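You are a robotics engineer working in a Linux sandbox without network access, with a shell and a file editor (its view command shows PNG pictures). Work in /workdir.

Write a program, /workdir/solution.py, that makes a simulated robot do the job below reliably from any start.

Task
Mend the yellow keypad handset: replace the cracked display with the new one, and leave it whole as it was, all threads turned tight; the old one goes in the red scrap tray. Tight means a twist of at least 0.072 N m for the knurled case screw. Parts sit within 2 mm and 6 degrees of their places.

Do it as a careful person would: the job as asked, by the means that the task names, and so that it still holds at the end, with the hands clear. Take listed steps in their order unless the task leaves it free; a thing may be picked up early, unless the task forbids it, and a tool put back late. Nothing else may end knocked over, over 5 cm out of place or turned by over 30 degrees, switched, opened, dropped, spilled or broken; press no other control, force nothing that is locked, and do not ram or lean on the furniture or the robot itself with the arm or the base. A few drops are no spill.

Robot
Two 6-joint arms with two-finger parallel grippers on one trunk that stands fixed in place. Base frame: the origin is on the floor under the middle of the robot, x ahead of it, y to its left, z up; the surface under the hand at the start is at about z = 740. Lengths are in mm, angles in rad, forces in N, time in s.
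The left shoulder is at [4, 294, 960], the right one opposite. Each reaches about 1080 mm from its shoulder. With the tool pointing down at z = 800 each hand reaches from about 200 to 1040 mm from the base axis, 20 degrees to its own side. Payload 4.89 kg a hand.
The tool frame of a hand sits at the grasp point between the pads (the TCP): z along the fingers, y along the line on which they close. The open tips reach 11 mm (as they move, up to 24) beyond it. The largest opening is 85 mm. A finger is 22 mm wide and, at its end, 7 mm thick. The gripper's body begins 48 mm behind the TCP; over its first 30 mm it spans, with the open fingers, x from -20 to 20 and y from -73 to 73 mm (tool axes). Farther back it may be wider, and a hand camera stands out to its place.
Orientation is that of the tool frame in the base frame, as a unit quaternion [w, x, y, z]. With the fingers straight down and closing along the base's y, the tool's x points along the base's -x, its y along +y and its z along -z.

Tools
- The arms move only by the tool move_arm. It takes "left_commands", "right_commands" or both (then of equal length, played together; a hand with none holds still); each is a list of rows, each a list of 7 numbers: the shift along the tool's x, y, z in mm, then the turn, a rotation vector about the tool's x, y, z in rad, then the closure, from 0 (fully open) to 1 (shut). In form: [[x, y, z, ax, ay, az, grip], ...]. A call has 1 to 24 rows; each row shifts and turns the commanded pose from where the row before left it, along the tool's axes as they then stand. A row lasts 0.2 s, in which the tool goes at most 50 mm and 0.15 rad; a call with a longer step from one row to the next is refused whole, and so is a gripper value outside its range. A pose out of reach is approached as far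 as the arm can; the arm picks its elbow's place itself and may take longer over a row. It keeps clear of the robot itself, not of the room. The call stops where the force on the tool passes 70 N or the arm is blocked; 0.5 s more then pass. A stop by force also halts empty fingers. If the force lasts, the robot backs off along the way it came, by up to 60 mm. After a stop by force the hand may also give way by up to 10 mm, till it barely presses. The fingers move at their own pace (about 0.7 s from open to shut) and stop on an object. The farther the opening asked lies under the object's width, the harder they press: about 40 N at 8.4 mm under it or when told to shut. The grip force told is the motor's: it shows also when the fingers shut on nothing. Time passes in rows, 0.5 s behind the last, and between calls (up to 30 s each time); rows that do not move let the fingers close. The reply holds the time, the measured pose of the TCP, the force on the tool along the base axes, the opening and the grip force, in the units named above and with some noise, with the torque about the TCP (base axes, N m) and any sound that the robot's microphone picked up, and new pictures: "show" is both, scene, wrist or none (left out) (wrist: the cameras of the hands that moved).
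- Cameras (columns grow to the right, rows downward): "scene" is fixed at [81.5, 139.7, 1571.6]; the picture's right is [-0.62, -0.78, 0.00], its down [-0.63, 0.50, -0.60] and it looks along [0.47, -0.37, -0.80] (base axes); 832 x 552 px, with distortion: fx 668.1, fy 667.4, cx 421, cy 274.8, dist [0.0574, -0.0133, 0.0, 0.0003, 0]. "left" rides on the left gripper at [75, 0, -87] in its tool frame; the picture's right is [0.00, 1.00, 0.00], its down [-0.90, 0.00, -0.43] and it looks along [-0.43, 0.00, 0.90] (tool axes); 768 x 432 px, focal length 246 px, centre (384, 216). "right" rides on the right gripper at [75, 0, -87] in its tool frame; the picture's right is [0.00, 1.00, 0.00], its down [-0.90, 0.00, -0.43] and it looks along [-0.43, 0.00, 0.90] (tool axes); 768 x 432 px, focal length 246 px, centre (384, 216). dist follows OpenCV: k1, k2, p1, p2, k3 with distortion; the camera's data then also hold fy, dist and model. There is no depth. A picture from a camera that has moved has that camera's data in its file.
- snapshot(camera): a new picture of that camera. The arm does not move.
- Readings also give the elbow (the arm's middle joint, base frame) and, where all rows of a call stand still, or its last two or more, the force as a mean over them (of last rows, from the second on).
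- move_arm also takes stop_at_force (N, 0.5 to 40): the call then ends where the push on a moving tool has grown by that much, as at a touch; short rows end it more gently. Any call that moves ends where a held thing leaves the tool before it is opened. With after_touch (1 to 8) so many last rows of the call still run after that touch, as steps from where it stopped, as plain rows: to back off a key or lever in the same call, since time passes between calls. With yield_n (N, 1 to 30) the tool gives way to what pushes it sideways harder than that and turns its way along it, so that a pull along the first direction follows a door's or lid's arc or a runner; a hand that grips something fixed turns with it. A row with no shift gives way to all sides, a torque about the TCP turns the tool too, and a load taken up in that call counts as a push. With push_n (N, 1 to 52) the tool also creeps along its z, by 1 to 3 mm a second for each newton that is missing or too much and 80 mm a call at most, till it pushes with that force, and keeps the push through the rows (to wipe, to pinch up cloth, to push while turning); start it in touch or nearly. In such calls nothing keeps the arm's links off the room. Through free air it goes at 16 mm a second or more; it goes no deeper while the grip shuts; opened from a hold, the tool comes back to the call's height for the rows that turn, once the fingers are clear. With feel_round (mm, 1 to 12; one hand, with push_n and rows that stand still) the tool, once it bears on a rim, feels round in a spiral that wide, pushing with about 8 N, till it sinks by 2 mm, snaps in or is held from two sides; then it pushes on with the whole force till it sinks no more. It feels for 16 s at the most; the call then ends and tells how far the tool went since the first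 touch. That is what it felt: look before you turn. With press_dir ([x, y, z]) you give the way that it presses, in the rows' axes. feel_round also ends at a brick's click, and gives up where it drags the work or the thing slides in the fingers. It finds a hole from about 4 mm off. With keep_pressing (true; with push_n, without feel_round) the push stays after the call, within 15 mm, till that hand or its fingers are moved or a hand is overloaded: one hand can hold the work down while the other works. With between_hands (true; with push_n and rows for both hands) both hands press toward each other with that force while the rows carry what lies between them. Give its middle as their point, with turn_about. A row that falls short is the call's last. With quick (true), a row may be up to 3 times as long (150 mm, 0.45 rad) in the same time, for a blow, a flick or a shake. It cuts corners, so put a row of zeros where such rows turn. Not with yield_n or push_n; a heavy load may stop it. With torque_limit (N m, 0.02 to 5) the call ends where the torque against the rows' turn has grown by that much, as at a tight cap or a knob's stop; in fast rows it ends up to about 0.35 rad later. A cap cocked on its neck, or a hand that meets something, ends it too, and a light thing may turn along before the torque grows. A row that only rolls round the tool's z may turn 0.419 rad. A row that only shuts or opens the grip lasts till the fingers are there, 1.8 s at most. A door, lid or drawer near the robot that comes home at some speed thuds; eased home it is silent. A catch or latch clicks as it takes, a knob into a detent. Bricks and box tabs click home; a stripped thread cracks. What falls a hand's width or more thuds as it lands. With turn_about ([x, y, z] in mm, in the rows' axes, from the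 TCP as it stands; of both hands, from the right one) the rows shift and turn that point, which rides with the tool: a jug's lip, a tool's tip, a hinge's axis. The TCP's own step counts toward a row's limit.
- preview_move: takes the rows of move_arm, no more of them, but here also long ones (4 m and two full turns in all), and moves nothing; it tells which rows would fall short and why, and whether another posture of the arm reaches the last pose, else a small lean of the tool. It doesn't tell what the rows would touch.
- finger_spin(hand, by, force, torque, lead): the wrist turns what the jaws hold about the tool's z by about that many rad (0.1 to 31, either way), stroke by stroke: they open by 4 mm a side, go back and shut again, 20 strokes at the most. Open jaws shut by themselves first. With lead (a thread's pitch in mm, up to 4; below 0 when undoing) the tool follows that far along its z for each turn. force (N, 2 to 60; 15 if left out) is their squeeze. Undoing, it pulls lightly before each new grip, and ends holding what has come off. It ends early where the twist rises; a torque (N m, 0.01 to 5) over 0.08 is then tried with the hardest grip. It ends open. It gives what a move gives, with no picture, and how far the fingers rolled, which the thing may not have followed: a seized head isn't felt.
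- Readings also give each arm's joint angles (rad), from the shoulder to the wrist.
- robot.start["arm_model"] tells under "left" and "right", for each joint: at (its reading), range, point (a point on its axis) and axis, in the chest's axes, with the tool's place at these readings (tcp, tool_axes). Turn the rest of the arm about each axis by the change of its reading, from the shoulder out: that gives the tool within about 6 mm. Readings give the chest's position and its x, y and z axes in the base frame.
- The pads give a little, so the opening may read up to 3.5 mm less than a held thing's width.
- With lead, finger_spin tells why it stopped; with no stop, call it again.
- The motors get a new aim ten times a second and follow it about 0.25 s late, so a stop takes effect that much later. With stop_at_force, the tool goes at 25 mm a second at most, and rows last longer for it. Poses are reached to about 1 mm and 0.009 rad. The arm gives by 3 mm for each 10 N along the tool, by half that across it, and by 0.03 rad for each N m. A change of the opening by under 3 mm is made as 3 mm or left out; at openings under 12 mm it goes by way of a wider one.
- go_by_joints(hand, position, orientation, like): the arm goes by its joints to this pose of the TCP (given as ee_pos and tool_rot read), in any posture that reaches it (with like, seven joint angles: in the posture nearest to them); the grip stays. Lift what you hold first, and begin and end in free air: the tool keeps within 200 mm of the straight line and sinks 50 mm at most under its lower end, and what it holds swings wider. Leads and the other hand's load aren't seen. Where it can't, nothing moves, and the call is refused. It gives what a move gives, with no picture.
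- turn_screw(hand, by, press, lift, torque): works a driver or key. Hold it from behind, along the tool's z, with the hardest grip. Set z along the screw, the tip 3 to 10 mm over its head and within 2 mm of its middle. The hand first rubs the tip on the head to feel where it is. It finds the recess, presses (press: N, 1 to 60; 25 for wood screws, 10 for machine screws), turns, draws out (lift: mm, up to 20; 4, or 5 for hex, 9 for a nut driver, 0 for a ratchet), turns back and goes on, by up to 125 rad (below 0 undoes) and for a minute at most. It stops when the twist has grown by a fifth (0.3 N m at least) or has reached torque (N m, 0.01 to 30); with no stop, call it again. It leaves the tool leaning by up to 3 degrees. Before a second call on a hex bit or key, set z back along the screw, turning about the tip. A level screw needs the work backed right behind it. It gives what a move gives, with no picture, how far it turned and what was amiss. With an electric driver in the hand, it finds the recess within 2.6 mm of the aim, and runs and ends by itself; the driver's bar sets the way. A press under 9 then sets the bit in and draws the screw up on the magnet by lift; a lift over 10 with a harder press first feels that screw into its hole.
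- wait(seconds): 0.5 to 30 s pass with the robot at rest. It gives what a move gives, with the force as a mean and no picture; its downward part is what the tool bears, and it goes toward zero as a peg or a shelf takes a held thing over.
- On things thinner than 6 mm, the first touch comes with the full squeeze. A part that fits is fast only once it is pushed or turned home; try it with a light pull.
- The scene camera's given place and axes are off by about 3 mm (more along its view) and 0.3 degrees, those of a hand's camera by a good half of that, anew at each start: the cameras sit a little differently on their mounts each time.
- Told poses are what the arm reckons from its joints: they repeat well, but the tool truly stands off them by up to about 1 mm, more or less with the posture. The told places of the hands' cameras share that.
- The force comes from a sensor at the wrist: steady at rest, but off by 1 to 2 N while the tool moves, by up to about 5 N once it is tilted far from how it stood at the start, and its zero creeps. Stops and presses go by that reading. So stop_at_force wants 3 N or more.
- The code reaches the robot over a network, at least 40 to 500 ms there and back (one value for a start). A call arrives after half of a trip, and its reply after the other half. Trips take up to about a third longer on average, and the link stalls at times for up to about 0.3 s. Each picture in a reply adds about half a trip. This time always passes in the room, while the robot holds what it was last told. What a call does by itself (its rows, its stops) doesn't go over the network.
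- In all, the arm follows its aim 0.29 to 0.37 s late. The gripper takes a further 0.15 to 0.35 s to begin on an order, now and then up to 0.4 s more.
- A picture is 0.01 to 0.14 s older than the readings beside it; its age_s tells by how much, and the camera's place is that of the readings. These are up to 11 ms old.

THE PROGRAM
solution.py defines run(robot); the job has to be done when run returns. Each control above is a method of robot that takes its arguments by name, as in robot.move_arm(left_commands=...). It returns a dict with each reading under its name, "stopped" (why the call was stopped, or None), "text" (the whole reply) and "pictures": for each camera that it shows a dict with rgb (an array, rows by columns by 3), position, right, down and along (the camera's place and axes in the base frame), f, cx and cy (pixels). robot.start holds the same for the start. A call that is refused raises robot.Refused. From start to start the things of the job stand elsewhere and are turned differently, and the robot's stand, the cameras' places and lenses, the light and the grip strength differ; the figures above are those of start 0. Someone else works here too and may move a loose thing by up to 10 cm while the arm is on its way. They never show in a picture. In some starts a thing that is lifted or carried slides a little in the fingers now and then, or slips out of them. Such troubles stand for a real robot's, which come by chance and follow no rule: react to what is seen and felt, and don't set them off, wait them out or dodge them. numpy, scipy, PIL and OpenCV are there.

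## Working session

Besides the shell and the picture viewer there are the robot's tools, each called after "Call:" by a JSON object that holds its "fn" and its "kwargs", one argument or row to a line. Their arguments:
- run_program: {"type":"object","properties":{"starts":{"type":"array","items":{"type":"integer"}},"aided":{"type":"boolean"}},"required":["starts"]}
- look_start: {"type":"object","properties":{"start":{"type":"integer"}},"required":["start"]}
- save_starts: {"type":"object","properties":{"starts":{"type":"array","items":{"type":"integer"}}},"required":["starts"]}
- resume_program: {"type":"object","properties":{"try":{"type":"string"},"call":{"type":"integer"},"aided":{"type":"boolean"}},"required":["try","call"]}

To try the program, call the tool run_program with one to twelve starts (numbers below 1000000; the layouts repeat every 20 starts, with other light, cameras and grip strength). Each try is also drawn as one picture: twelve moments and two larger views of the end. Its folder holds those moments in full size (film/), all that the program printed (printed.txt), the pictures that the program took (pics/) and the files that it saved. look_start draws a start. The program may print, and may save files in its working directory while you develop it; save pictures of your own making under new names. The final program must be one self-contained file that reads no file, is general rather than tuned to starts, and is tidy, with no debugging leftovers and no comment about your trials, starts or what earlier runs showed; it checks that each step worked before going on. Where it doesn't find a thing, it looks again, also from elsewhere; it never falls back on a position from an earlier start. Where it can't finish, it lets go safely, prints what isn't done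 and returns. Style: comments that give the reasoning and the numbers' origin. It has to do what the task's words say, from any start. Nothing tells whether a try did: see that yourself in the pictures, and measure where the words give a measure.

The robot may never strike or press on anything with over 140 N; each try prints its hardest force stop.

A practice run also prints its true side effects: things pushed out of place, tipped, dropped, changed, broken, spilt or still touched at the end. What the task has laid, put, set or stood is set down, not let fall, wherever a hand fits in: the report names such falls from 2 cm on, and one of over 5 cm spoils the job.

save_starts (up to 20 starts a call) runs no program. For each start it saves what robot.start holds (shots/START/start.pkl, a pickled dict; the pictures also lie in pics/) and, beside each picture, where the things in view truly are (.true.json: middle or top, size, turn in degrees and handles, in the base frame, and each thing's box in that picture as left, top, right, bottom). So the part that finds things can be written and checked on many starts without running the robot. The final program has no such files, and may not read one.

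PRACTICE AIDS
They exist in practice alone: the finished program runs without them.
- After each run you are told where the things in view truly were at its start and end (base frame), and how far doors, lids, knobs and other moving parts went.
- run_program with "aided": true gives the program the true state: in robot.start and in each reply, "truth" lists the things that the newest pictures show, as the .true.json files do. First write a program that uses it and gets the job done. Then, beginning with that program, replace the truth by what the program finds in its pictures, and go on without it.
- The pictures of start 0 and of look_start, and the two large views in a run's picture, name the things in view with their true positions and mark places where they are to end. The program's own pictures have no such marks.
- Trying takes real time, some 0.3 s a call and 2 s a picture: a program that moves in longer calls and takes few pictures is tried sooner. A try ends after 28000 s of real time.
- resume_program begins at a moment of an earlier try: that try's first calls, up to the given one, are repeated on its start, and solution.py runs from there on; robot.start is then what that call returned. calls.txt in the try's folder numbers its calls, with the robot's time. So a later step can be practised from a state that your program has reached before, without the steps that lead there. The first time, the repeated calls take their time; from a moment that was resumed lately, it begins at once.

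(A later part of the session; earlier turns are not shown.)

```bash
cd /workdir && cat src/models.py && cat src/hand.py
```

```text
from vision import *

# --------------------------------------------------------------------------- the things of the job
# Sizes are in mm, measured in close-up pictures. A part's frame has its origin in the middle of its
# underside, and x runs from the keypad's end of the handset to the earpiece's end. The handset's own
# frame lies in the top face of its black body, where display, retainer and cover all rest.

BENCH = 740.0                 # from the robot's description; a touch on the handset refines it
BODY_TOP = 22.0               # above the bench
COVER_TOP = 11.5
SCREW_X = (-61.0, 61.0)
SCREW_HEAD = 7.1              # height of the knurled head; a screw's origin lies under it
SCREW_SHANK = 6.0

CRADLE_EDGES = np.vstack([outline((0, 0, -13.9), (171.9, 93.9), -ORANGE, 6.3, spacing=4)]
                         + [disc((x, y, -12.9), 6, PALE, spacing=2) for x in (-79, 79) for y in (-40, 40)])
COVER_EDGES = np.vstack([outline((0, 0, COVER_TOP), (136.1, 58.1), YELLOW, 7.4, wall=COVER_TOP, spacing=3),
                         outline((21, 0, COVER_TOP), (39.7, 37.7), YELLOW, hole=True, spacing=3),
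                         outline((-28, 0, COVER_TOP), (40.4, 39.2), YELLOW, hole=True, spacing=3)])
BOSS_EDGES = np.vstack([disc((x, 0, 10), size, colour, hole=hole, spacing=1.2) for x in SCREW_X
                        for size, colour, hole in ((10.2, YELLOW, False), (3.9, LIGHT, True))])
SHELL_EDGES = np.vstack([outline((0, 0, 0), (136, 58.1), ORANGE, 7.4, wall=10, spacing=4), BOSS_EDGES])
BODY_EDGES = np.vstack([SHELL_EDGES, outline((0, 0, 0.2), (102, 46.1), GREEN, 2, spacing=3)])
RETAINER_EDGES = np.vstack([outline((0, 0, 5.2), (106.5, 50.2), ANY, 2, spacing=3),
                            outline((21, 0, 5.2), (39.8, 37.7), ANY, hole=True, spacing=3)])
KEYPAD_EDGES = np.vstack([outline((x, y, 7.2), (6.2, 10.9), LIGHT, spacing=4)
                          for x in (-16, -8, 0, 8) for y in (-13, 0, 13)]
                         + [outline((16, y, 7.2), (6.2, 10.9), colour, spacing=2)
                            for y, colour in ((-13, RED), (13, GREEN))])
EARPIECE_EDGES = np.vstack([outline((0, 0, 4), (8.6, 22.1), RED, 1, wall=4, spacing=1.5),
                            outline((0, 0, 4), (3, 15.2), RED, hole=True, spacing=1.5)])
TAB_EDGES = outline((-21.6, 0, 4), (2.7, 18.1), ORANGE, spacing=0.8)
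DISPLAY_EDGES = np.vstack([outline((0, 0, 4), (45.8, 43.8), ANY, spacing=3), TAB_EDGES])
SCREW_EDGES = disc((0, 0, SCREW_HEAD), 13.5, ANY, wall=SCREW_HEAD, spacing=0.7)
BLOCK_EDGES = outline((0, 0, 12), (34.2, 76.2), WHITE, 3.5, spacing=3)
TRAY_EDGES = outline((0, 0, 22), (109.5, 129.7), RED, 10, wall=12, spacing=5)   # its wall tapers, so less of it shows
BOARD_EDGES = np.vstack([outline((0, 0, 5), (290, 200), GREEN, 9, spacing=8),
                         outline((55, 50, 19), (112, 30), LIGHT, spacing=5),
                         outline((73, -50, 16), (94, 32), LIGHT, spacing=5),
                         outline((-100, 50, 12), (28, 28), LIGHT, spacing=5),
                         outline((-30, -50, 12), (8, 18), LIGHT, spacing=5)])
from vision import *

# --------------------------------------------------------------------------- the arm

FLIP = np.diag([-1.0, 1, -1, 1])
WRIST_LIMIT = 2.95            # the last joint's range is 3.05 either way


class Mishap(Exception):
    """A move went wrong, for instance because a part slipped out. The step can be tried again."""


class Hand:
    """One arm. Its poses are upright: flat(x, y, z, 0) has the fingers down and the camera toward the robot.

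    Moves are first queued as rows and then sent together by go(), as every call costs time.
    """

    def __init__(self, robot, side):
        self.robot, self.side = robot, side
        self.mount = np.eye(4)
        self.rows = []
        self._read(robot.start)
        self.aim = self.at.copy()
        self.closure = float(np.clip(1 - self.opening / 85, 0, 1))

    def _read(self, reply):
        def told(name):
            return reply[f'{self.side}_{name}']
        w, x, y, z = told('tool_rot')
        self.at = pose(told('ee_pos'), Rotation.from_quat([x, y, z, w]).as_rotvec()) @ FLIP
        self.opening = told('width')
        self.force = np.array(reply.get(f'{self.side}_mean force', told('force')))
        self.torque = told('ft_torque')[2]
        self.wrist = told('joint angles')[6]

    def _row(self, shift=(0, 0, 0), turn=(0, 0, 0)):
        """Queues one row in the upright axes, rounded as the arm will round it."""
        shift, turn = np.round(shift, 1), np.round(turn, 3)
        self.aim = self.aim @ pose(shift, turn)
        self.wrist -= turn[2]
        self.rows.append([*map(float, FLIP[:3, :3] @ shift), *map(float, FLIP[:3, :3] @ turn), self.closure])

    def rest(self, rows=1):
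        for _ in range(rows):
            self._row()
        return self

    def jaws(self, opening):
        self.closure = float(np.clip(1 - opening / 85, 0, 1))
        return self.rest()

    def roll(self, angle):
        """Rolls about the fingers' axis; above 0 is clockwise from above, the way a screw goes in."""
        count = int(np.ceil(abs(angle) / 0.417))
        for step in np.diff(np.round(np.linspace(0, angle, count + 1), 3)):
            self._row(turn=(0, 0, -step))
        return self

    def to(self, goal, step=35.0):
        """Goes straight to the goal, after rolling the way round that the wrist allows."""
        roll = -wrap(yaw_of(goal) - yaw_of(self.aim))
        if abs(self.wrist + roll) > WRIST_LIMIT + 0.05:
            roll -= np.sign(roll) * 2 * np.pi
        if abs(roll) > 0.3:
            self.roll(roll)
        start = self.aim
        change = twist(inv(start) @ goal)
        count = int(max(1, np.ceil(np.linalg.norm(change[:3]) / step), np.ceil(np.linalg.norm(change[3:]) / 0.12)))
        for share in np.arange(1, count + 1) / count:
            row = twist(inv(self.aim) @ start @ pose(share * change[:3], share * change[3:]))
            self._row(row[:3], row[3:])
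        return self

    def by(self, dz, step=35.0):
        return self.to(raised(self.aim, dz), step)

    def align(self, goal):
        """Goes to a goal close by. The arm ignores turns under 0.009 rad, so it swings wider and back."""
        return self.to(goal @ flat(0, 0, 0, 0.022)).to(goal)

    def go(self, **options):
        """Sends the queued rows. Returns whether a guarded move ended at a touch."""
        rows, self.rows = self.rows, []
        for first in range(0, len(rows), 24):
            reply = self.robot.move_arm(**{f'{self.side}_commands': rows[first:first + 24]}, show='none', **options)
            self._read(reply)
            why = reply['stopped']
            if why and 'stop_at_force' in options and 'as was asked' in why:
                self.aim = at_height(self.aim, self.at[2, 3])
                return True
            if why or 'out of reach' in reply['text']:
                self.aim = self.at.copy()
                raise Mishap(why or 'a pose is out of reach')
        return False

    def arrive(self):
        """Ends a move in free air, and learns from it how the arm's landings lie off their aims."""
        turned = any(np.linalg.norm(row[3:6]) > 0.015 for row in self.rows)
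        self.rest().go()
        miss = twist(inv(self.aim) @ self.at)
        if np.linalg.norm(miss[:3]) > 5:
            self.aim = self.at.copy()
            raise Mishap('the arm fell short of its goal')
        # Each landing scatters by 0.25 mm on its own, so only a part of the miss is taken over.
        self.aim = self.aim @ pose(0.3 * miss[:3], 0.3 * turned * miss[3:])

    def lower(self, depth, step=1.5):
        """Goes down by the depth or till it touches; slowly, as a stop takes 0.3 s to act."""
        return self.by(-depth, step).go(stop_at_force=3.5)

    def press(self, depth=1.2):
        """Leans on what it touches; the arm gives like a spring of 3.3 N a millimetre."""
        self.to(at_height(self.aim, self.at[2, 3] - depth)).rest(2).go()

    def look(self):
        picture = self.robot.snapshot(camera=self.side)['pictures'][self.side]
        return View(picture, self.at @ FLIP, self.opening, self.mount)
```

```bash
cd /workdir && sed -n 1,290p src/job.py
```

```text
from vision import *
from models import *
from hand import *

# --------------------------------------------------------------------------- the job

TIGHT = 0.092                 # N m: the 0.072 asked for, plus twice the scatter of a mean of four readings
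LOOK = 50.0                   # TCP above the handset's body: the fingertips pass 7 mm over the screw heads
RIB = 2.0                     # height of the ribs that hold the parts in their seats
STROKE_GAP = 22.0             # opening in which the fingers turn freely round a screw head

# Ribs cover half of a seated display's sides, except for a gap of 9 mm at its upper end. Leaning by
# 20 degrees, the fingers (22 mm wide) get one corner down into that gap and stay clear of the ribs.
CORNER_GRIP = pose((20.2, 0, 0.5), (0, np.radians(20), 0)) @ pose((-11, 0, finger_reach(44)))


class Unfinished(Exception):
    """The job cannot go on; the message says why."""


class Thing:
    """Something that is known by its edges; `at` is the pose in which it was last seen."""

    def __init__(self, name, edges, period=2 * np.pi):
        self.name, self.edges = name, edges
        self.period = period          # the turn after which it looks the same
        self.at = None
        self.twin = None              # another thing that looks like it


class Part(Thing):
    """A thing that is carried, always by its two long sides."""

    def __init__(self, name, edges, width, seat, tips, stand=(0, 0, 5), grip_x=0.0, hover=4.0, carry=17.0,
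                 period=2 * np.pi):
        super().__init__(name, edges, period)
        self.width = width
        self.seat = flat(*seat)       # its place in the handset's frame
        self.stand = flat(*stand)     # its place on the spares board
        self.tips = tips              # the fingertips' height above its underside
        self.grip = flat(grip_x, 0, tips + finger_reach(width))   # the hand's pose in its frame
        self.hover = hover            # from this height on it may meet something on its way into the seat
        self.carry = carry            # height above the handset's body: clear of all, yet under 5 cm from the bench
        self.held = None              # its pose in the hand's frame, while it is held


class Job:
    def __init__(self, robot):
        self.robot = robot
        self.hand = Hand(robot, 'right')
        self.handset = Thing('handset', np.vstack([COVER_EDGES, CRADLE_EDGES, shifted(KEYPAD_EDGES, (-28, 0, 5))]))
        self.board = Thing('spares board', BOARD_EDGES)
        self.block = Thing('screw block', BLOCK_EDGES, np.pi)
        self.tray = Thing('scrap tray', TRAY_EDGES, np.pi)
        # The fingers ride off a part unless they cover 2.5 mm of its side, so thin ones are taken low.
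        # Cover and retainer are shells: their rims hang 10 and 4 mm below the tops of their stands.
        self.cover = Part('cover', COVER_EDGES, 58, (0, 0, 0), 3.0, stand=(55, 50, 9), hover=13.0)
        self.retainer = Part('retainer', RETAINER_EDGES, 50, (0, 0, 0), 1.8, stand=(73, -50, 12), grip_x=-5.0,
                             hover=7.0)
        self.keypad = Part('keypad', KEYPAD_EDGES, 42, (-28, 0, 5), 1.4)
        self.earpiece = Part('earpiece', EARPIECE_EDGES, 22, (47, 0, 5), 0.8, period=np.pi)
        self.old = Part('cracked display', DISPLAY_EDGES, 44, (20, 0, 0), 0.8)
        self.new = Part('new display', DISPLAY_EDGES, 44, (20, 0, 0), 0.8, stand=(-100, -60, 12))
        self.screws = [Part(f'{end} screw', SCREW_EDGES, 14, (x, 0, COVER_TOP), 1.4, carry=25.0, period=0)
                       for end, x in zip(('lower', 'upper'), SCREW_X)]
        for one, other in ((self.old, self.new), self.screws):
            one.twin, other.twin = other, one
        self.bench = BENCH
        self.carried = None

    # ----------------------------------------------------------------------- finding things

    def above(self, T, height=LOOK):
        return at_height(levelled(T), self.bench + BODY_TOP + height)

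    def surfaces(self, part):
        """Where the part can lie: poses of the surfaces and their half sizes, the upper ones first."""
        return [(raised(self.handset.at, part.seat[2, 3]), (68, 29)),
                (raised(self.block.at, 12), (17, 38)),
                (raised(self.tray.at, 4), (55, 65)),
                (self.board.at @ part.stand, (20, 15)),
                (raised(self.board.at, 5), (145, 100)),
                (flat(0, 0, self.bench), (np.inf, np.inf))]

    def support(self, part, T):
        """The height at which the part would lie at that place."""
        return next(top[2, 3] for top, half in self.surfaces(part) if np.all(np.abs((inv(top) @ T)[:2, 3]) < half))

    def recognise(self, view, thing, reach, near=None):
        """Looks for the thing within reach of its last place, and notes where it is."""
        if thing.twin:
            view.hide(thing.edges, thing.twin.at)
        near, is_part = levelled(thing.at if near is None else near), isinstance(thing, Part)
        heights = [near[2, 3]]
        if is_part:
            near = at_height(near, self.support(thing, near))
            heights = sorted({top[2, 3] for top, _ in self.surfaces(thing)}, key=lambda z: abs(z - near[2, 3]))
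        best, T = -1.0, near

        def try_pose(guess, spread=LEVEL, doubt=0.0):
            nonlocal best, T
            fitted, share = view.fit(thing.edges, guess, spread)
            # A pose in which nothing is known to bear the part has to fit clearly better.
            if is_part and (abs(fitted[2, 3] - self.support(thing, fitted)) > 0.7 or tilt_of(fitted) > 0.02):
                doubt += 0.15
            if share - doubt > best:
                best, T = share - doubt, fitted

        try_pose(near)
        for z in heights:
            if best < 0.85:
                try_pose(view.find(thing.edges, at_height(near, z), reach, thing.period))
        if best < 0.8 and is_part and thing.period:
            try_pose(T, LOOSE, 0.05)
        if thing.period > np.pi:
            # The outlines are nearly symmetric, so only the finer edges tell the ends apart.
            try_pose(T @ flat(0, 0, 0, np.pi), doubt=0.03)
        # Of a thing at a new place, more has to show before it is believed.
        if best < 0.5 or view.in_sight(thing.edges, T) < (0.25 if apart(T, near) < 5 else 0.45):
            return False
        thing.at = T if is_part else at_height(levelled(T), near[2, 3])
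        return True

    def hunt(self, thing):
        """Looks for a thing that is not at its place from three sides, then from higher up if the hand is empty."""
        x, y = thing.at[:2, 3]
        for height, reach in [(LOOK, 130)] if self.carried else [(100, 130), (220, 260)]:
            for yaw in (0, np.pi / 2, -np.pi / 2):
                self.hand.to(self.above(flat(x, y, 0, yaw), height)).arrive()
                if self.recognise(self.look(), thing, reach):
                    return
        raise Unfinished(f'the {thing.name} is not to be found')

    def look(self):
        view = self.hand.look()
        if self.carried:
            view.hide(self.carried.edges, self.hand.at @ self.carried.held)
        return view

    def locate(self, thing):
        """Ends with the hand over the thing and its pose measured from there, where errors matter least."""
        for _ in range(4):
            before = thing.at
            self.hand.to(self.above(self.hand.aim, max(LOOK, self.hand.aim[2, 3] - self.bench - BODY_TOP)))
            self.hand.to(self.above(before)).arrive()
            view = self.look()
            if not self.recognise(view, thing, 40):
                self.hunt(thing)
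            elif apart(before, thing.at) < 8 and abs(wrap(yaw_of(before) - yaw_of(thing.at))) < 0.2:
                return view
        raise Unfinished(f'the {thing.name} is seen at another place each time')

    def survey(self, things, height):
        """Finds things that stand at that height, from far above the right hand's side of the bench."""
        wanted = list(things)
        for x, y, yaw in ((610, -230, 0), (500, -350, 0), (560, -80, 0), (600, -250, np.pi / 2)):
            self.hand.jaws(85).to(flat(x, y, BENCH + 320, yaw), 45).arrive()
            view = self.look()
            for thing in (self.handset, *things):
                if thing in wanted and self.recognise(view, thing, 300, flat(x, y, height)):
                    wanted.remove(thing)
                if thing not in wanted:
                    view.hide(thing.edges, thing.at)
            if not wanted:
                return
        raise Unfinished('not found: ' + ', '.join(thing.name for thing in wanted))

    def gauge(self):
        """Finds the camera's true place on the hand and the handset's true pose."""
        hand, handset = self.hand, self.handset
        views = []
        for yaw in (np.pi / 2, -np.pi / 2, 0):
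            hand.to(self.above(flat(*handset.at[:3, 3], yaw)), 45).arrive()
            views.append(self.look())
        edges = np.vstack([COVER_EDGES, CRADLE_EDGES])
        _, T, share = calibrate(views, edges, handset.at, 2.0)
        if share < 0.6:
            raise Mishap('the views of the handset do not agree')
        # Pictures from above cannot tell a high camera from a low bench; a touch on a screw head can.
        top = self.feel_height(T @ self.screws[0].seat @ flat(0, 0, SCREW_HEAD))
        self.bench = top - SCREW_HEAD - COVER_TOP - BODY_TOP
        hand.mount, T, _ = calibrate(views, edges, at_height(levelled(T), self.bench + BODY_TOP), 0.01)
        # Which end is which is settled now, and the opened handset would not show it.
        handset.at, handset.edges, handset.period = levelled(T), COVER_EDGES, np.pi
        for part in (self.cover, self.retainer, self.keypad, self.earpiece, self.old, *self.screws):
            part.at = handset.at @ part.seat

    def feel_height(self, spot):
        """Touches the spot with shut fingers and returns its height."""
        hand, reach = self.hand, finger_reach(0)
        hand.jaws(0).to(self.above(spot)).to(raised(levelled(spot), reach + 5)).arrive()
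        if not hand.lower(11):
            raise Unfinished('the fingers feel nothing where a screw head should be')
        hand.press()
        height = hand.at[2, 3] - reach
        hand.to(self.above(hand.aim))
        return height

    def refresh(self, view, fixture):
        """Measures a fixture anew if enough of it shows. False if it is neither at its place nor near it."""
        return view.in_sight(fixture.edges, fixture.at) < 0.3 or self.recognise(view, fixture, 130)

    # ----------------------------------------------------------------------- carrying parts

    def holds(self, part):
        """The pads give, so the opening reads up to 3.5 mm under the width; empty fingers close further."""
        return abs(self.hand.opening - part.width + 1) < 3

    def pick(self, part):
        """Finds and takes the part, and queues a short lift."""
        hand = self.hand
        hand.jaws(part.width + 11)
        self.locate(part)
        between_ribs = part in (self.old, self.new) and apart(part.at, self.handset.at @ part.seat) < 10
        grip = CORNER_GRIP if between_ribs else part.grip
        goal = part.at @ grip
        hand.align(at_height(goal, max(hand.aim[2, 3], goal[2, 3] + 8))).to(raised(goal, 8)).go()
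        depth = 8
        for _ in range(4):
            if hand.lower(depth, 2.7):
                raise Mishap(f'the fingers met something beside the {part.name}')
            miss = hand.at[2, 3] - goal[2, 3]
            if abs(miss) < 0.4:
                break
            # Steps under 1 mm are ignored by the arm, so it lands anew.
            hand.by(2)
            depth = 2 + miss / 2
        # 8.4 mm under the width gives the full grip.
        hand.jaws(part.width - 8.5).go()
        if not self.holds(part):
            raise Mishap(f'the fingers missed the {part.name}')
        # The pads have squared the part and centred it between them.
        x, _, z = (inv(hand.at) @ part.at)[:3, 3]
        self.carried, part.held = part, pose((x, 0, z), -twist(grip)[3:])
        hand.by(6, 3)

    def in_hand(self, view, part):
        """Measures how the part lies in the fingers: it can slide and pitch, but the pads fix the rest."""
        if not self.holds(part):
            raise Mishap(f'the {part.name} slipped out')
        now = self.hand.at @ part.held
        T, share = view.fit(part.edges, now, IN_PADS)
        if share < 0.7:
            for dx in (-8, -4, 0, 4, 8):
                # A screw's outline looks the same at any pitch.
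                for pitch in (-0.16, -0.08, 0, 0.08, 0.16) if part.period else (0,):
                    other, more = view.fit(part.edges, now @ pose((dx, 0, 0), (0, pitch, 0)), IN_PADS)
                    if more > share + 0.1:
                        T, share = other, more
        if share > 0.3:
            x, y, z, _, pitch, yaw = twist(inv(now) @ T)
            # A pitch under 0.012 rad is within the scatter of the fit.
            part.held = part.held @ pose((x, y, z), (0, pitch if abs(pitch) > 0.012 else 0, yaw))

    def bring(self, part, base, spot):
        """Carries the part over a spot on a fixture and measures both. Returns the hand's goal there."""
        hand = self.hand
        hand.to(at_height(hand.aim @ part.held, self.bench + BODY_TOP + part.carry) @ inv(part.held), 12)
        for _ in range(4):
            before = base.at
            hand.to(self.above(before @ spot, part.carry) @ inv(part.held), 25).arrive()
            view = hand.look()
            self.in_hand(view, part)
            view.hide(part.edges, hand.at @ part.held)
            if not self.refresh(view, base):
                self.hunt(base)
            if apart(before, base.at) < 5:
                return base.at @ spot @ inv(part.held)
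        raise Unfinished(f'the {base.name} is seen at another place each time')

    def put(self, part, base, spot):
        hand = self.hand
        for _ in range(4):
            goal = self.bring(part, base, spot)
            hand.align(at_height(goal, hand.aim[2, 3])).to(raised(goal, part.hover), 12).go()
            hand.lower(part.hover + 3)
            hand.press()
            print('   put', part.name, twist(inv(goal) @ hand.at))
            # Higher than this it rests on something. Low fingers stop on the ribs, with the part between them.
            if hand.at[2, 3] - goal[2, 3] < (1.0 + max(RIB - part.tips, 0) if base is self.handset else 2.5):
                break
        self.let_go()

    def let_go(self):
        """Opens the fingers and queues the way up. The part is then to be looked for under them."""
        hand, part = self.hand, self.carried
        if part:
            part.at, self.carried = levelled(hand.at @ part.held), None
        hand.jaws(hand.opening + 11).to(at_height(hand.aim, max(hand.aim[2, 3], self.bench + BODY_TOP + LOOK)), 15)
```

```bash
cd /workdir && sed -n 290,560p src/job.py; cat dev/mkdev.py dev/mk.py dev/data.py dev/show.sh; ls dev runs
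```

```text
    def set_down(self):
        """Frees the hand after a mishap, without letting fall what it may still hold."""
        hand, part = self.hand, self.carried
        if part and self.holds(part):
            hand.lower((hand.at @ part.held)[2, 3] - self.bench + 3, 2.5)
        self.let_go()

    def sits(self, part, base, spot):
        """Looks whether the part lies at its spot: flat in its seat, or well on its stand."""
        part.at = base.at @ spot if apart(part.at, base.at @ spot) < 3 else part.at
        view = self.locate(part)
        if base is not self.handset:
            return apart(part.at, base.at @ spot) < 12 and tilt_of(part.at) < 0.1
        T, _ = view.fit(part.edges, part.at, SEATED)
        view.hide(part.edges, T)
        self.refresh(view, base)
        off = twist(inv(base.at @ spot) @ T)
        print('   sits', part.name, off[:3], off[3:] * 1000)
        return np.hypot(*off[:2]) < 1.2 and off[2] < 1.2 and tilt_of(T) < 0.03 and abs(off[5]) < 0.03

    def move(self, part, base, spot):
        """Takes the part from where it is to the spot, and again if it slips or does not sit right."""
        for _ in range(5):
            try:
                self.pick(part)
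                self.put(part, base, spot)
            except Mishap as mishap:
                print(f'{part.name}: {mishap}')
                self.set_down()
                continue
            if self.sits(part, base, spot):
                return
            print(f'{part.name}: it does not sit right yet')
        raise Unfinished(f'the {part.name} would not go to its place')

    # ----------------------------------------------------------------------- screws

    def over_hole(self, screw, tips):
        """The hand's pose with the fingertips that far above the cover at the screw's hole."""
        x, y, z = (self.handset.at @ screw.seat)[:3, 3]
        return flat(x, y, z + tips + finger_reach(screw.width), yaw_of(self.hand.aim))

    def unscrew(self, screw):
        """Turns the screw out in strokes of nearly a full turn, and ends holding it."""
        hand = self.hand
        hand.jaws(STROKE_GAP).to(self.above(self.handset.at @ screw.seat)).arrive()
        if not self.refresh(self.look(), self.handset):
            self.locate(self.handset)
        hand.roll(WRIST_LIMIT - hand.wrist).to(self.over_hole(screw, 1.3), 5).rest(3).go()
        zero = hand.force[2]
        for stroke in range(1, 11):
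            hand.jaws(0).roll(-WRIST_LIMIT - hand.wrist).go()
            if not self.holds(screw):
                raise Unfinished(f'the fingers do not find the {screw.name}')
            # The thread is 3 mm long at 0.5 mm a turn. While it holds, a pull lifts the handset's 2 N.
            if stroke >= 6:
                hand.by(4, 2).rest(3).go()
                if hand.force[2] - zero > -1.1:
                    self.carried, screw.held = screw, inv(screw.grip)
                    return
                hand.by(-4, 2)
            # The fingers follow the head up, so that it can be set down on its underside later.
            hand.jaws(STROKE_GAP).to(self.over_hole(screw, min(1.3 + 0.55 * stroke, 4.5)))
            hand.roll(WRIST_LIMIT - hand.wrist).go()
        raise Unfinished(f'the {screw.name} does not come out')

    def dab(self, goal, clearance):
        """Comes down on the goal from that far above it, till it touches. Returns the hand's height there."""
        hand = self.hand
        hand.to(at_height(hand.aim, max(hand.aim[2, 3], goal[2, 3] + clearance)))
        hand.to(raised(goal, clearance), 6).go()
        hand.lower(clearance + SCREW_SHANK + 2)
        hand.press()
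        return hand.at[2, 3]

    def enter(self, screw, base, spot):
        """Puts the held screw's tip into the hole at the spot."""
        gripped = screw.held
        self.bring(screw, base, spot)
        # A picture cannot tell a slide downward from one sideways; a touch beside the hole can.
        on_hole = raised(base.at @ spot, SCREW_SHANK)
        surface = self.dab(on_hole @ flat(0, 7, 0) @ inv(gripped), 5)
        seen, screw.held = screw.held, at_height(gripped, on_hole[2, 3] - surface)
        print('   enter', twist(gripped)[:3], twist(seen)[:3], twist(screw.held)[:3])
        if apart(seen, gripped) > 1.4 or abs(screw.held[2, 3] - gripped[2, 3]) > 1.4:
            self.bring(screw, base, spot)
            if base is self.handset and apart(screw.held, gripped) > 1.4:
                raise Mishap(f'the {screw.name} has slid off the wrist\'s axis')
        # The holes take a tip that is 0.5 mm off. A screw that has tipped in the pads points along them.
        misses = [(0, 0), (0.8, 0), (-0.8, 0), (0, 0.8), (0, -0.8)]
        if base is self.block:
            misses += [(1.6, 0), (-1.6, 0), (2.4, 0), (-2.4, 0), (3.2, 0), (-3.2, 0)]
        for dx, dy in misses:
            goal = at_height(base.at @ spot @ flat(dx, dy, 0) @ inv(screw.held), surface)
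            if self.dab(goal, 3) < surface - 1.5:
                return
        raise Mishap(f'the {screw.name} does not find its hole')

    def park(self, screw):
        """Stands the held screw in its hole in the block."""
        spot = flat(0, 20 * np.sign(screw.seat[0, 3]), 12)
        for _ in range(3):
            try:
                self.enter(screw, self.block, spot)
                break
            except Mishap as mishap:
                print(f'{screw.name}: {mishap}')
                if not self.holds(screw):
                    break
        self.let_go()
        screw.at = self.block.at @ spot
        self.hand.to(self.above(screw.at)).arrive()
        if not self.recognise(self.look(), screw, 10) or apart(screw.at, self.block.at @ spot) > 2.5:
            raise Unfinished(f'the {screw.name} is not in the block')

    def take_screw(self, screw):
        """Grips the screw crosswise first, which centres it between the pads in both directions."""
        hand = self.hand
        hand.jaws(STROKE_GAP)
        # The block is loose, and takes the screws along if it is moved.
        in_block = inv(self.block.at) @ screw.at
        self.locate(self.block)
        screw.at = self.block.at @ in_block
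        self.locate(screw)
        goal = levelled(screw.at) @ screw.grip
        hand.to(raised(goal, 8)).roll(np.pi / 2).go()
        if hand.lower(8, 2.7):
            raise Mishap(f'the fingers met something beside the {screw.name}')
        hand.jaws(0).jaws(STROKE_GAP).roll(-np.pi / 2).jaws(0).go()
        if not self.holds(screw):
            raise Mishap(f'the fingers missed the {screw.name}')
        self.carried, screw.held = screw, flat(0, 0, screw.at[2, 3] - hand.at[2, 3])
        hand.by(8, 4)

    def tighten(self, screw):
        """Turns the entered screw in till it is tight. Returns the twist reached."""
        hand = self.hand
        idle, twists = [hand.torque], []
        turned = twisted = 0.0
        while turned < 48 and twisted < TIGHT:
            if hand.wrist > WRIST_LIMIT - 0.3:
                self.carried = None
                hand.jaws(STROKE_GAP).to(self.over_hole(screw, 2.5)).roll(-WRIST_LIMIT - hand.wrist).rest().go()
                idle.append(hand.torque)
                # The fingers go down 1.2 mm, more than a stroke takes, so they never pull on the thread.
                hand.jaws(0).by(-1.2)
            # The head seats after 30 rad or more. From then on the twist is read after each short turn,
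            # at once, as it fades when the fingers rest. They slip at 0.12 N m, which spares the thread.
            step = min(max(29 - turned, 0.35), WRIST_LIMIT - hand.wrist)
            hand.roll(step).go()
            turned += step
            if not self.holds(screw):
                raise Unfinished(f'the fingers lost the {screw.name}')
            twists.append(hand.torque)
            twisted = np.sum(twists[-4:]) / 4 - np.mean(idle)
        hand.jaws(STROKE_GAP).to(self.above(hand.aim), 10)
        self.carried, screw.at = None, self.handset.at @ screw.seat
        return twisted

    def fasten(self, screw):
        for _ in range(4):
            try:
                self.take_screw(screw)
                self.enter(screw, self.handset, screw.seat)
                break
            except Mishap as mishap:
                print(f'{screw.name}: {mishap}')
                if self.carried and self.holds(screw):
                    self.park(screw)
                else:
                    self.let_go()
        else:
            raise Unfinished(f'the {screw.name} would not go into its hole')
        twisted = self.tighten(screw)
        head = screw.at @ flat(0, 0, SCREW_HEAD)
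        proud = self.feel_height(head) - head[2, 3]
        print(f'{screw.name}: twist {twisted:.3f} N m, head {proud:+.1f} mm against before')
        if twisted < TIGHT or proud > 1.0:
            raise Unfinished(f'the {screw.name} is not home and tight')

    # ----------------------------------------------------------------------- the steps

    def find_handset(self):
        Hand(self.robot, 'left').to(flat(450, 300, 1060)).arrive()
        for _ in range(3):
            self.survey([self.handset], BENCH + BODY_TOP)
            try:
                return self.gauge()
            except Mishap as mishap:
                print(f'handset: {mishap}')
        raise Unfinished('the handset cannot be measured')

    def find_fixtures(self):
        self.survey([self.board, self.block, self.tray], self.bench)
        self.new.at = self.board.at @ self.new.stand

    def take_out_screws(self):
        for screw in self.screws:
            self.unscrew(screw)
            self.park(screw)

    def open_case(self):
        self.move(self.cover, self.board, self.cover.stand)
        self.handset.edges = SHELL_EDGES
        self.move(self.retainer, self.board, self.retainer.stand)
        self.handset.edges = BODY_EDGES

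    def scrap_old_display(self):
        self.move(self.old, self.tray, flat(0, 0, 4))

    def fit_new_display(self):
        self.new.at = self.board.at @ self.new.stand
        self.move(self.new, self.handset, self.new.seat)

    def fit_retainer(self):
        self.handset.edges = SHELL_EDGES
        self.move(self.retainer, self.handset, self.retainer.seat)
        # Keypad and earpiece have ridden on the retainer.
        for part in (self.keypad, self.earpiece):
            part.at = self.handset.at @ part.seat
            if not self.sits(part, self.handset, part.seat):
                self.move(part, self.handset, part.seat)

    def fit_cover(self):
        self.move(self.cover, self.handset, self.cover.seat)
        self.handset.edges = COVER_EDGES

    def fasten_screws(self):
        for screw in self.screws:
            self.fasten(screw)

    def steps(self):
        return [('find and measure the handset', self.find_handset),
                ('find spares board, screw block and scrap tray', self.find_fixtures),
                ('take out the case screws', self.take_out_screws),
                ('lift off cover and retainer', self.open_case),
                ('put the cracked display in the scrap tray', self.scrap_old_display),
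                ('fit the new display', self.fit_new_display),
                ('put back retainer, keypad and earpiece', self.fit_retainer),
                ('put back the cover', self.fit_cover),
                ('turn the case screws tight', self.fasten_screws)]

    def withdraw(self):
        """Sets down whatever is still held, and takes the hand up and clear."""
        hand = self.hand
        hand.go()
        self.set_down()
        hand.to(at_height(hand.aim, max(hand.aim[2, 3], self.bench + 200))).arrive()


def run(robot):
    job = Job(robot)
    steps = job.steps()
    try:
        while steps:
            steps[0][1]()
            print('done:', steps.pop(0)[0])
    except (Unfinished, Mishap, robot.Refused) as trouble:
        print(f'stopped: {trouble}. Not done: ' + '; '.join(name for name, _ in steps))
    job.withdraw()
"""python dev/mkdev.py [run call [laststep]] [extra.py]"""
import sys,subprocess,glob,pickle
a=sys.argv[1:]; extra=[x for x in a if x.endswith('.py')]; a=[x for x in a if not x.endswith('.py')]
t=open('/workdir/dev/tail.py').read()
if a:
    f=glob.glob(f'/workdir/runs/{a[0]}/**/state_{a[1]}.pkl',recursive=True)[0]
    t=t.replace('RESUME = None',f'RESUME = ({a[0]!r}, {a[1]}, {a[2] if len(a)>2 else None})\nSTATE = {open(f,"rb").read()!r}')
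open('/tmp/tail.py','w').write(t)
subprocess.run(['python','dev/mk.py','src/vision.py','src/models.py','src/hand.py','src/job.py','/tmp/tail.py',*extra],cwd='/workdir')
import sys,re
"""build solution.py from src modules (+ optional dev tails)"""
parts=[]
for f in sys.argv[1:]:
    s=open(f).read()
    s=re.sub(r'^from (vision|models|hand|job) import \*\n','',s,flags=re.M)
    parts.append(s.strip('\n')+'\n')
open('/workdir/solution.py','w').write('\n\n'.join(parts))
import sys, json, glob, re, numpy as np, cv2
from PIL import Image
sys.path.insert(0,'/workdir/src')
from vision import *
MNT=np.eye(4); MNT[:3,:3]=Rotation.from_matrix(np.array([[0,1,0],[-0.903,0,-0.43],[-0.43,0,0.903]]).T).as_matrix(); MNT[:3,3]=[75.3,0,-88.1]
def loadpic(f):
    p=json.load(open(f.replace('.png','.json'))); p['rgb']=np.array(Image.open(f).convert('RGB')); return p
def view(f, w=85, mount=np.eye(4)):
    p=loadpic(f); T=np.eye(4); T[:3,:3]=np.column_stack([p[k] for k in ('right','down','along')]); T[:3,3]=p['position']
    v=View(p, T@inv(MNT), w, mount); v.raw=p['rgb']; return v
def draw(v, items, s=3, reach=1.5, mask=True, pad=25, full=False):
    im=cv2.resize(v.raw,None,fx=s,fy=s,interpolation=cv2.INTER_CUBIC)
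    if mask:
        cs,_=cv2.findContours(cv2.resize(v.free.astype(np.uint8),None,fx=s,fy=s,interpolation=0),cv2.RETR_LIST,cv2.CHAIN_APPROX_NONE); cv2.drawContours(im,cs,-1,(255,0,255),1)
    A=[]
    for e,T in items:
        pts,ac,pl,fo=v.find_edges(e,T,reach)
        if not len(pts): continue
        at=v.project(apply(T,pts)); A.append(at); m=np.sum((at-pl)*ac,1)
        for a,f,mm in zip(at,fo,m):
            cv2.circle(im,tuple(np.round(((a+0.5)*s-0.5)*16).astype(int)),20,(0,255,0) if f and abs(mm)<0.7 else (255,0,0),-1,cv2.LINE_AA,4)
    if A and not full:
        A=np.vstack(A); lo=np.maximum(A.min(0)-pad,0).astype(int)*s; hi=(A.max(0)+pad).astype(int)*s
        im=im[lo[1]:hi[1],lo[0]:hi[0]]
    return im
def ortho(v,T,z,half=(80,40),res=0.125,grid=10):
    u=np.arange(half[0],-half[0]-1e-6,-res); w=np.arange(half[1],-half[1]-1e-6,-res)
    U,V=np.meshgrid(u,w,indexing='ij'); px=v.project(apply(T,np.stack([U,V,np.full_like(U,z)],-1))).astype(np.float32)
    im=cv2.remap(v.raw,px[...,0],px[...,1],cv2.INTER_CUBIC); ov=im.copy()
    for a in np.arange(-(half[0]//grid)*grid,half[0]+1,grid):
        r=int(round((half[0]-a)/res)); cv2.line(ov,(0,r),(im.shape[1],r),(255,0,255),1); cv2.putText(im,str(int(a)),(2,r-2),0,0.4,(0,255,255),1)
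    for a in np.arange(-(half[1]//grid)*grid,half[1]+1,grid):
        r=int(round((half[1]-a)/res)); cv2.line(ov,(r,0),(r,im.shape[0]),(255,0,255),1); cv2.putText(im,str(int(a)),(r+2,12),0,0.4,(0,255,255),1)
    return cv2.addWeighted(im,0.7,ov,0.3,0)
def save(ims,f='/tmp/m.png',cols=None):
    cols=cols or len(ims); rows=[]
    for i in range(0,len(ims),cols):
        r=ims[i:i+cols]; h=max(x.shape[0] for x in r)
        rows.append(np.concatenate([np.pad(x,((0,h-x.shape[0]+4),(0,4),(0,0))) for x in r],1))
    w=max(r.shape[1] for r in rows)
    Image.fromarray(np.concatenate([np.pad(r,((0,0),(0,w-r.shape[1]),(0,0))) for r in rows],0)).save(f)
def RD(run):
    return glob.glob(f'/workdir/runs/{run:03d}_*')[0] if isinstance(run,int) else f'/workdir/runs/{run}'
def P(run,n): return RD(run)+f'/pics/{n:03d}_right.png'
import pickle
def runviews(run):
    d=RD(run)
    pics=sorted(f for f in glob.glob(d+'/pics/*_right.png') if not f.endswith('000_right.png'))
    pics.sort(key=lambda f:int(f.split('/')[-1].split('_')[0]))
    st=sorted(glob.glob(d+'/state_*.pkl'),key=lambda f:int(f.split('_')[-1][:-4]))
    mount=pickle.load(open(st[-1],'rb'))['mount']
    out={}; w=85; L=open(d+'/debug.txt').read().split('\n'); rows=[]
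    for i,l in enumerate(L):
        m=re.search(r' w=([\d.]+)',l)
        if m: w=float(m.group(1))
        m=re.match(r'#(\d+) PIC (.*)',l)
        if m: rows.append((int(m.group(1)),m.group(2),w,L[i+1] if 'truth' in L[i+1] else ''))
    for (n,who,w,t),f in zip(rows,pics[len(pics)-len(rows):]):
        out[n]=(lambda f=f,w=w: view(f,w,mount)); out[n].who=who; out[n].truth=t; out[n].file=f
    return out
#!/bin/bash
# show.sh run from_pattern [to_pattern]
awk "/$2/,${3:-0}" runs/$1/debug.txt | sed -e 's/; d case screw[^;]*//g' -e 's/; cked display[^;]*//' -e 's/; spares.*//' -e 's/; screw block.*//' -e 's/<fasten<fasten_screws//' -e 's/<fasten_screws//' -e "s/\['stopped in row .* as much as was asked.*/TOUCH/" | grep -v '^      fit' | cut -c1-220
dev:
b1.py
b2.py
b3.py
b4.py
b5.py
base.py
bundle.py
data.py
e1.py
e2.py
e3.py
e4.py
e5.py
e6.py
e7.py
e8.py
mk.py
mkdev.py
mkx.py
mont.py
mount0.npy
mount9.npy
show.sh
t1.py
tail.py
vis.py
x1.py
x_bias.py
x_reach.py
x_tight.py
xh.py

runs:
002_start0
003_start0
004_start0
005_start0
006_start0
007_start0
008_start0
009_start1
010_start2
011_start22
012_start22
013_start22
014_start22
015_start22
016_start22
017_start22
018_start22
019_start23
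019_start24
019_start25
019_start26
020_start23
020_start27
021_start27
022_start27
023_start27
024_start27
025_start27
026_start28
026_start29
026_start30
026_start31
026_start32
026_start33
026_start34
026_start35
026_start36
026_start37
026_start38
026_start39
027_start37
028_start37
029_start37
030_start37
031_start37
032_start37
033_start34
```

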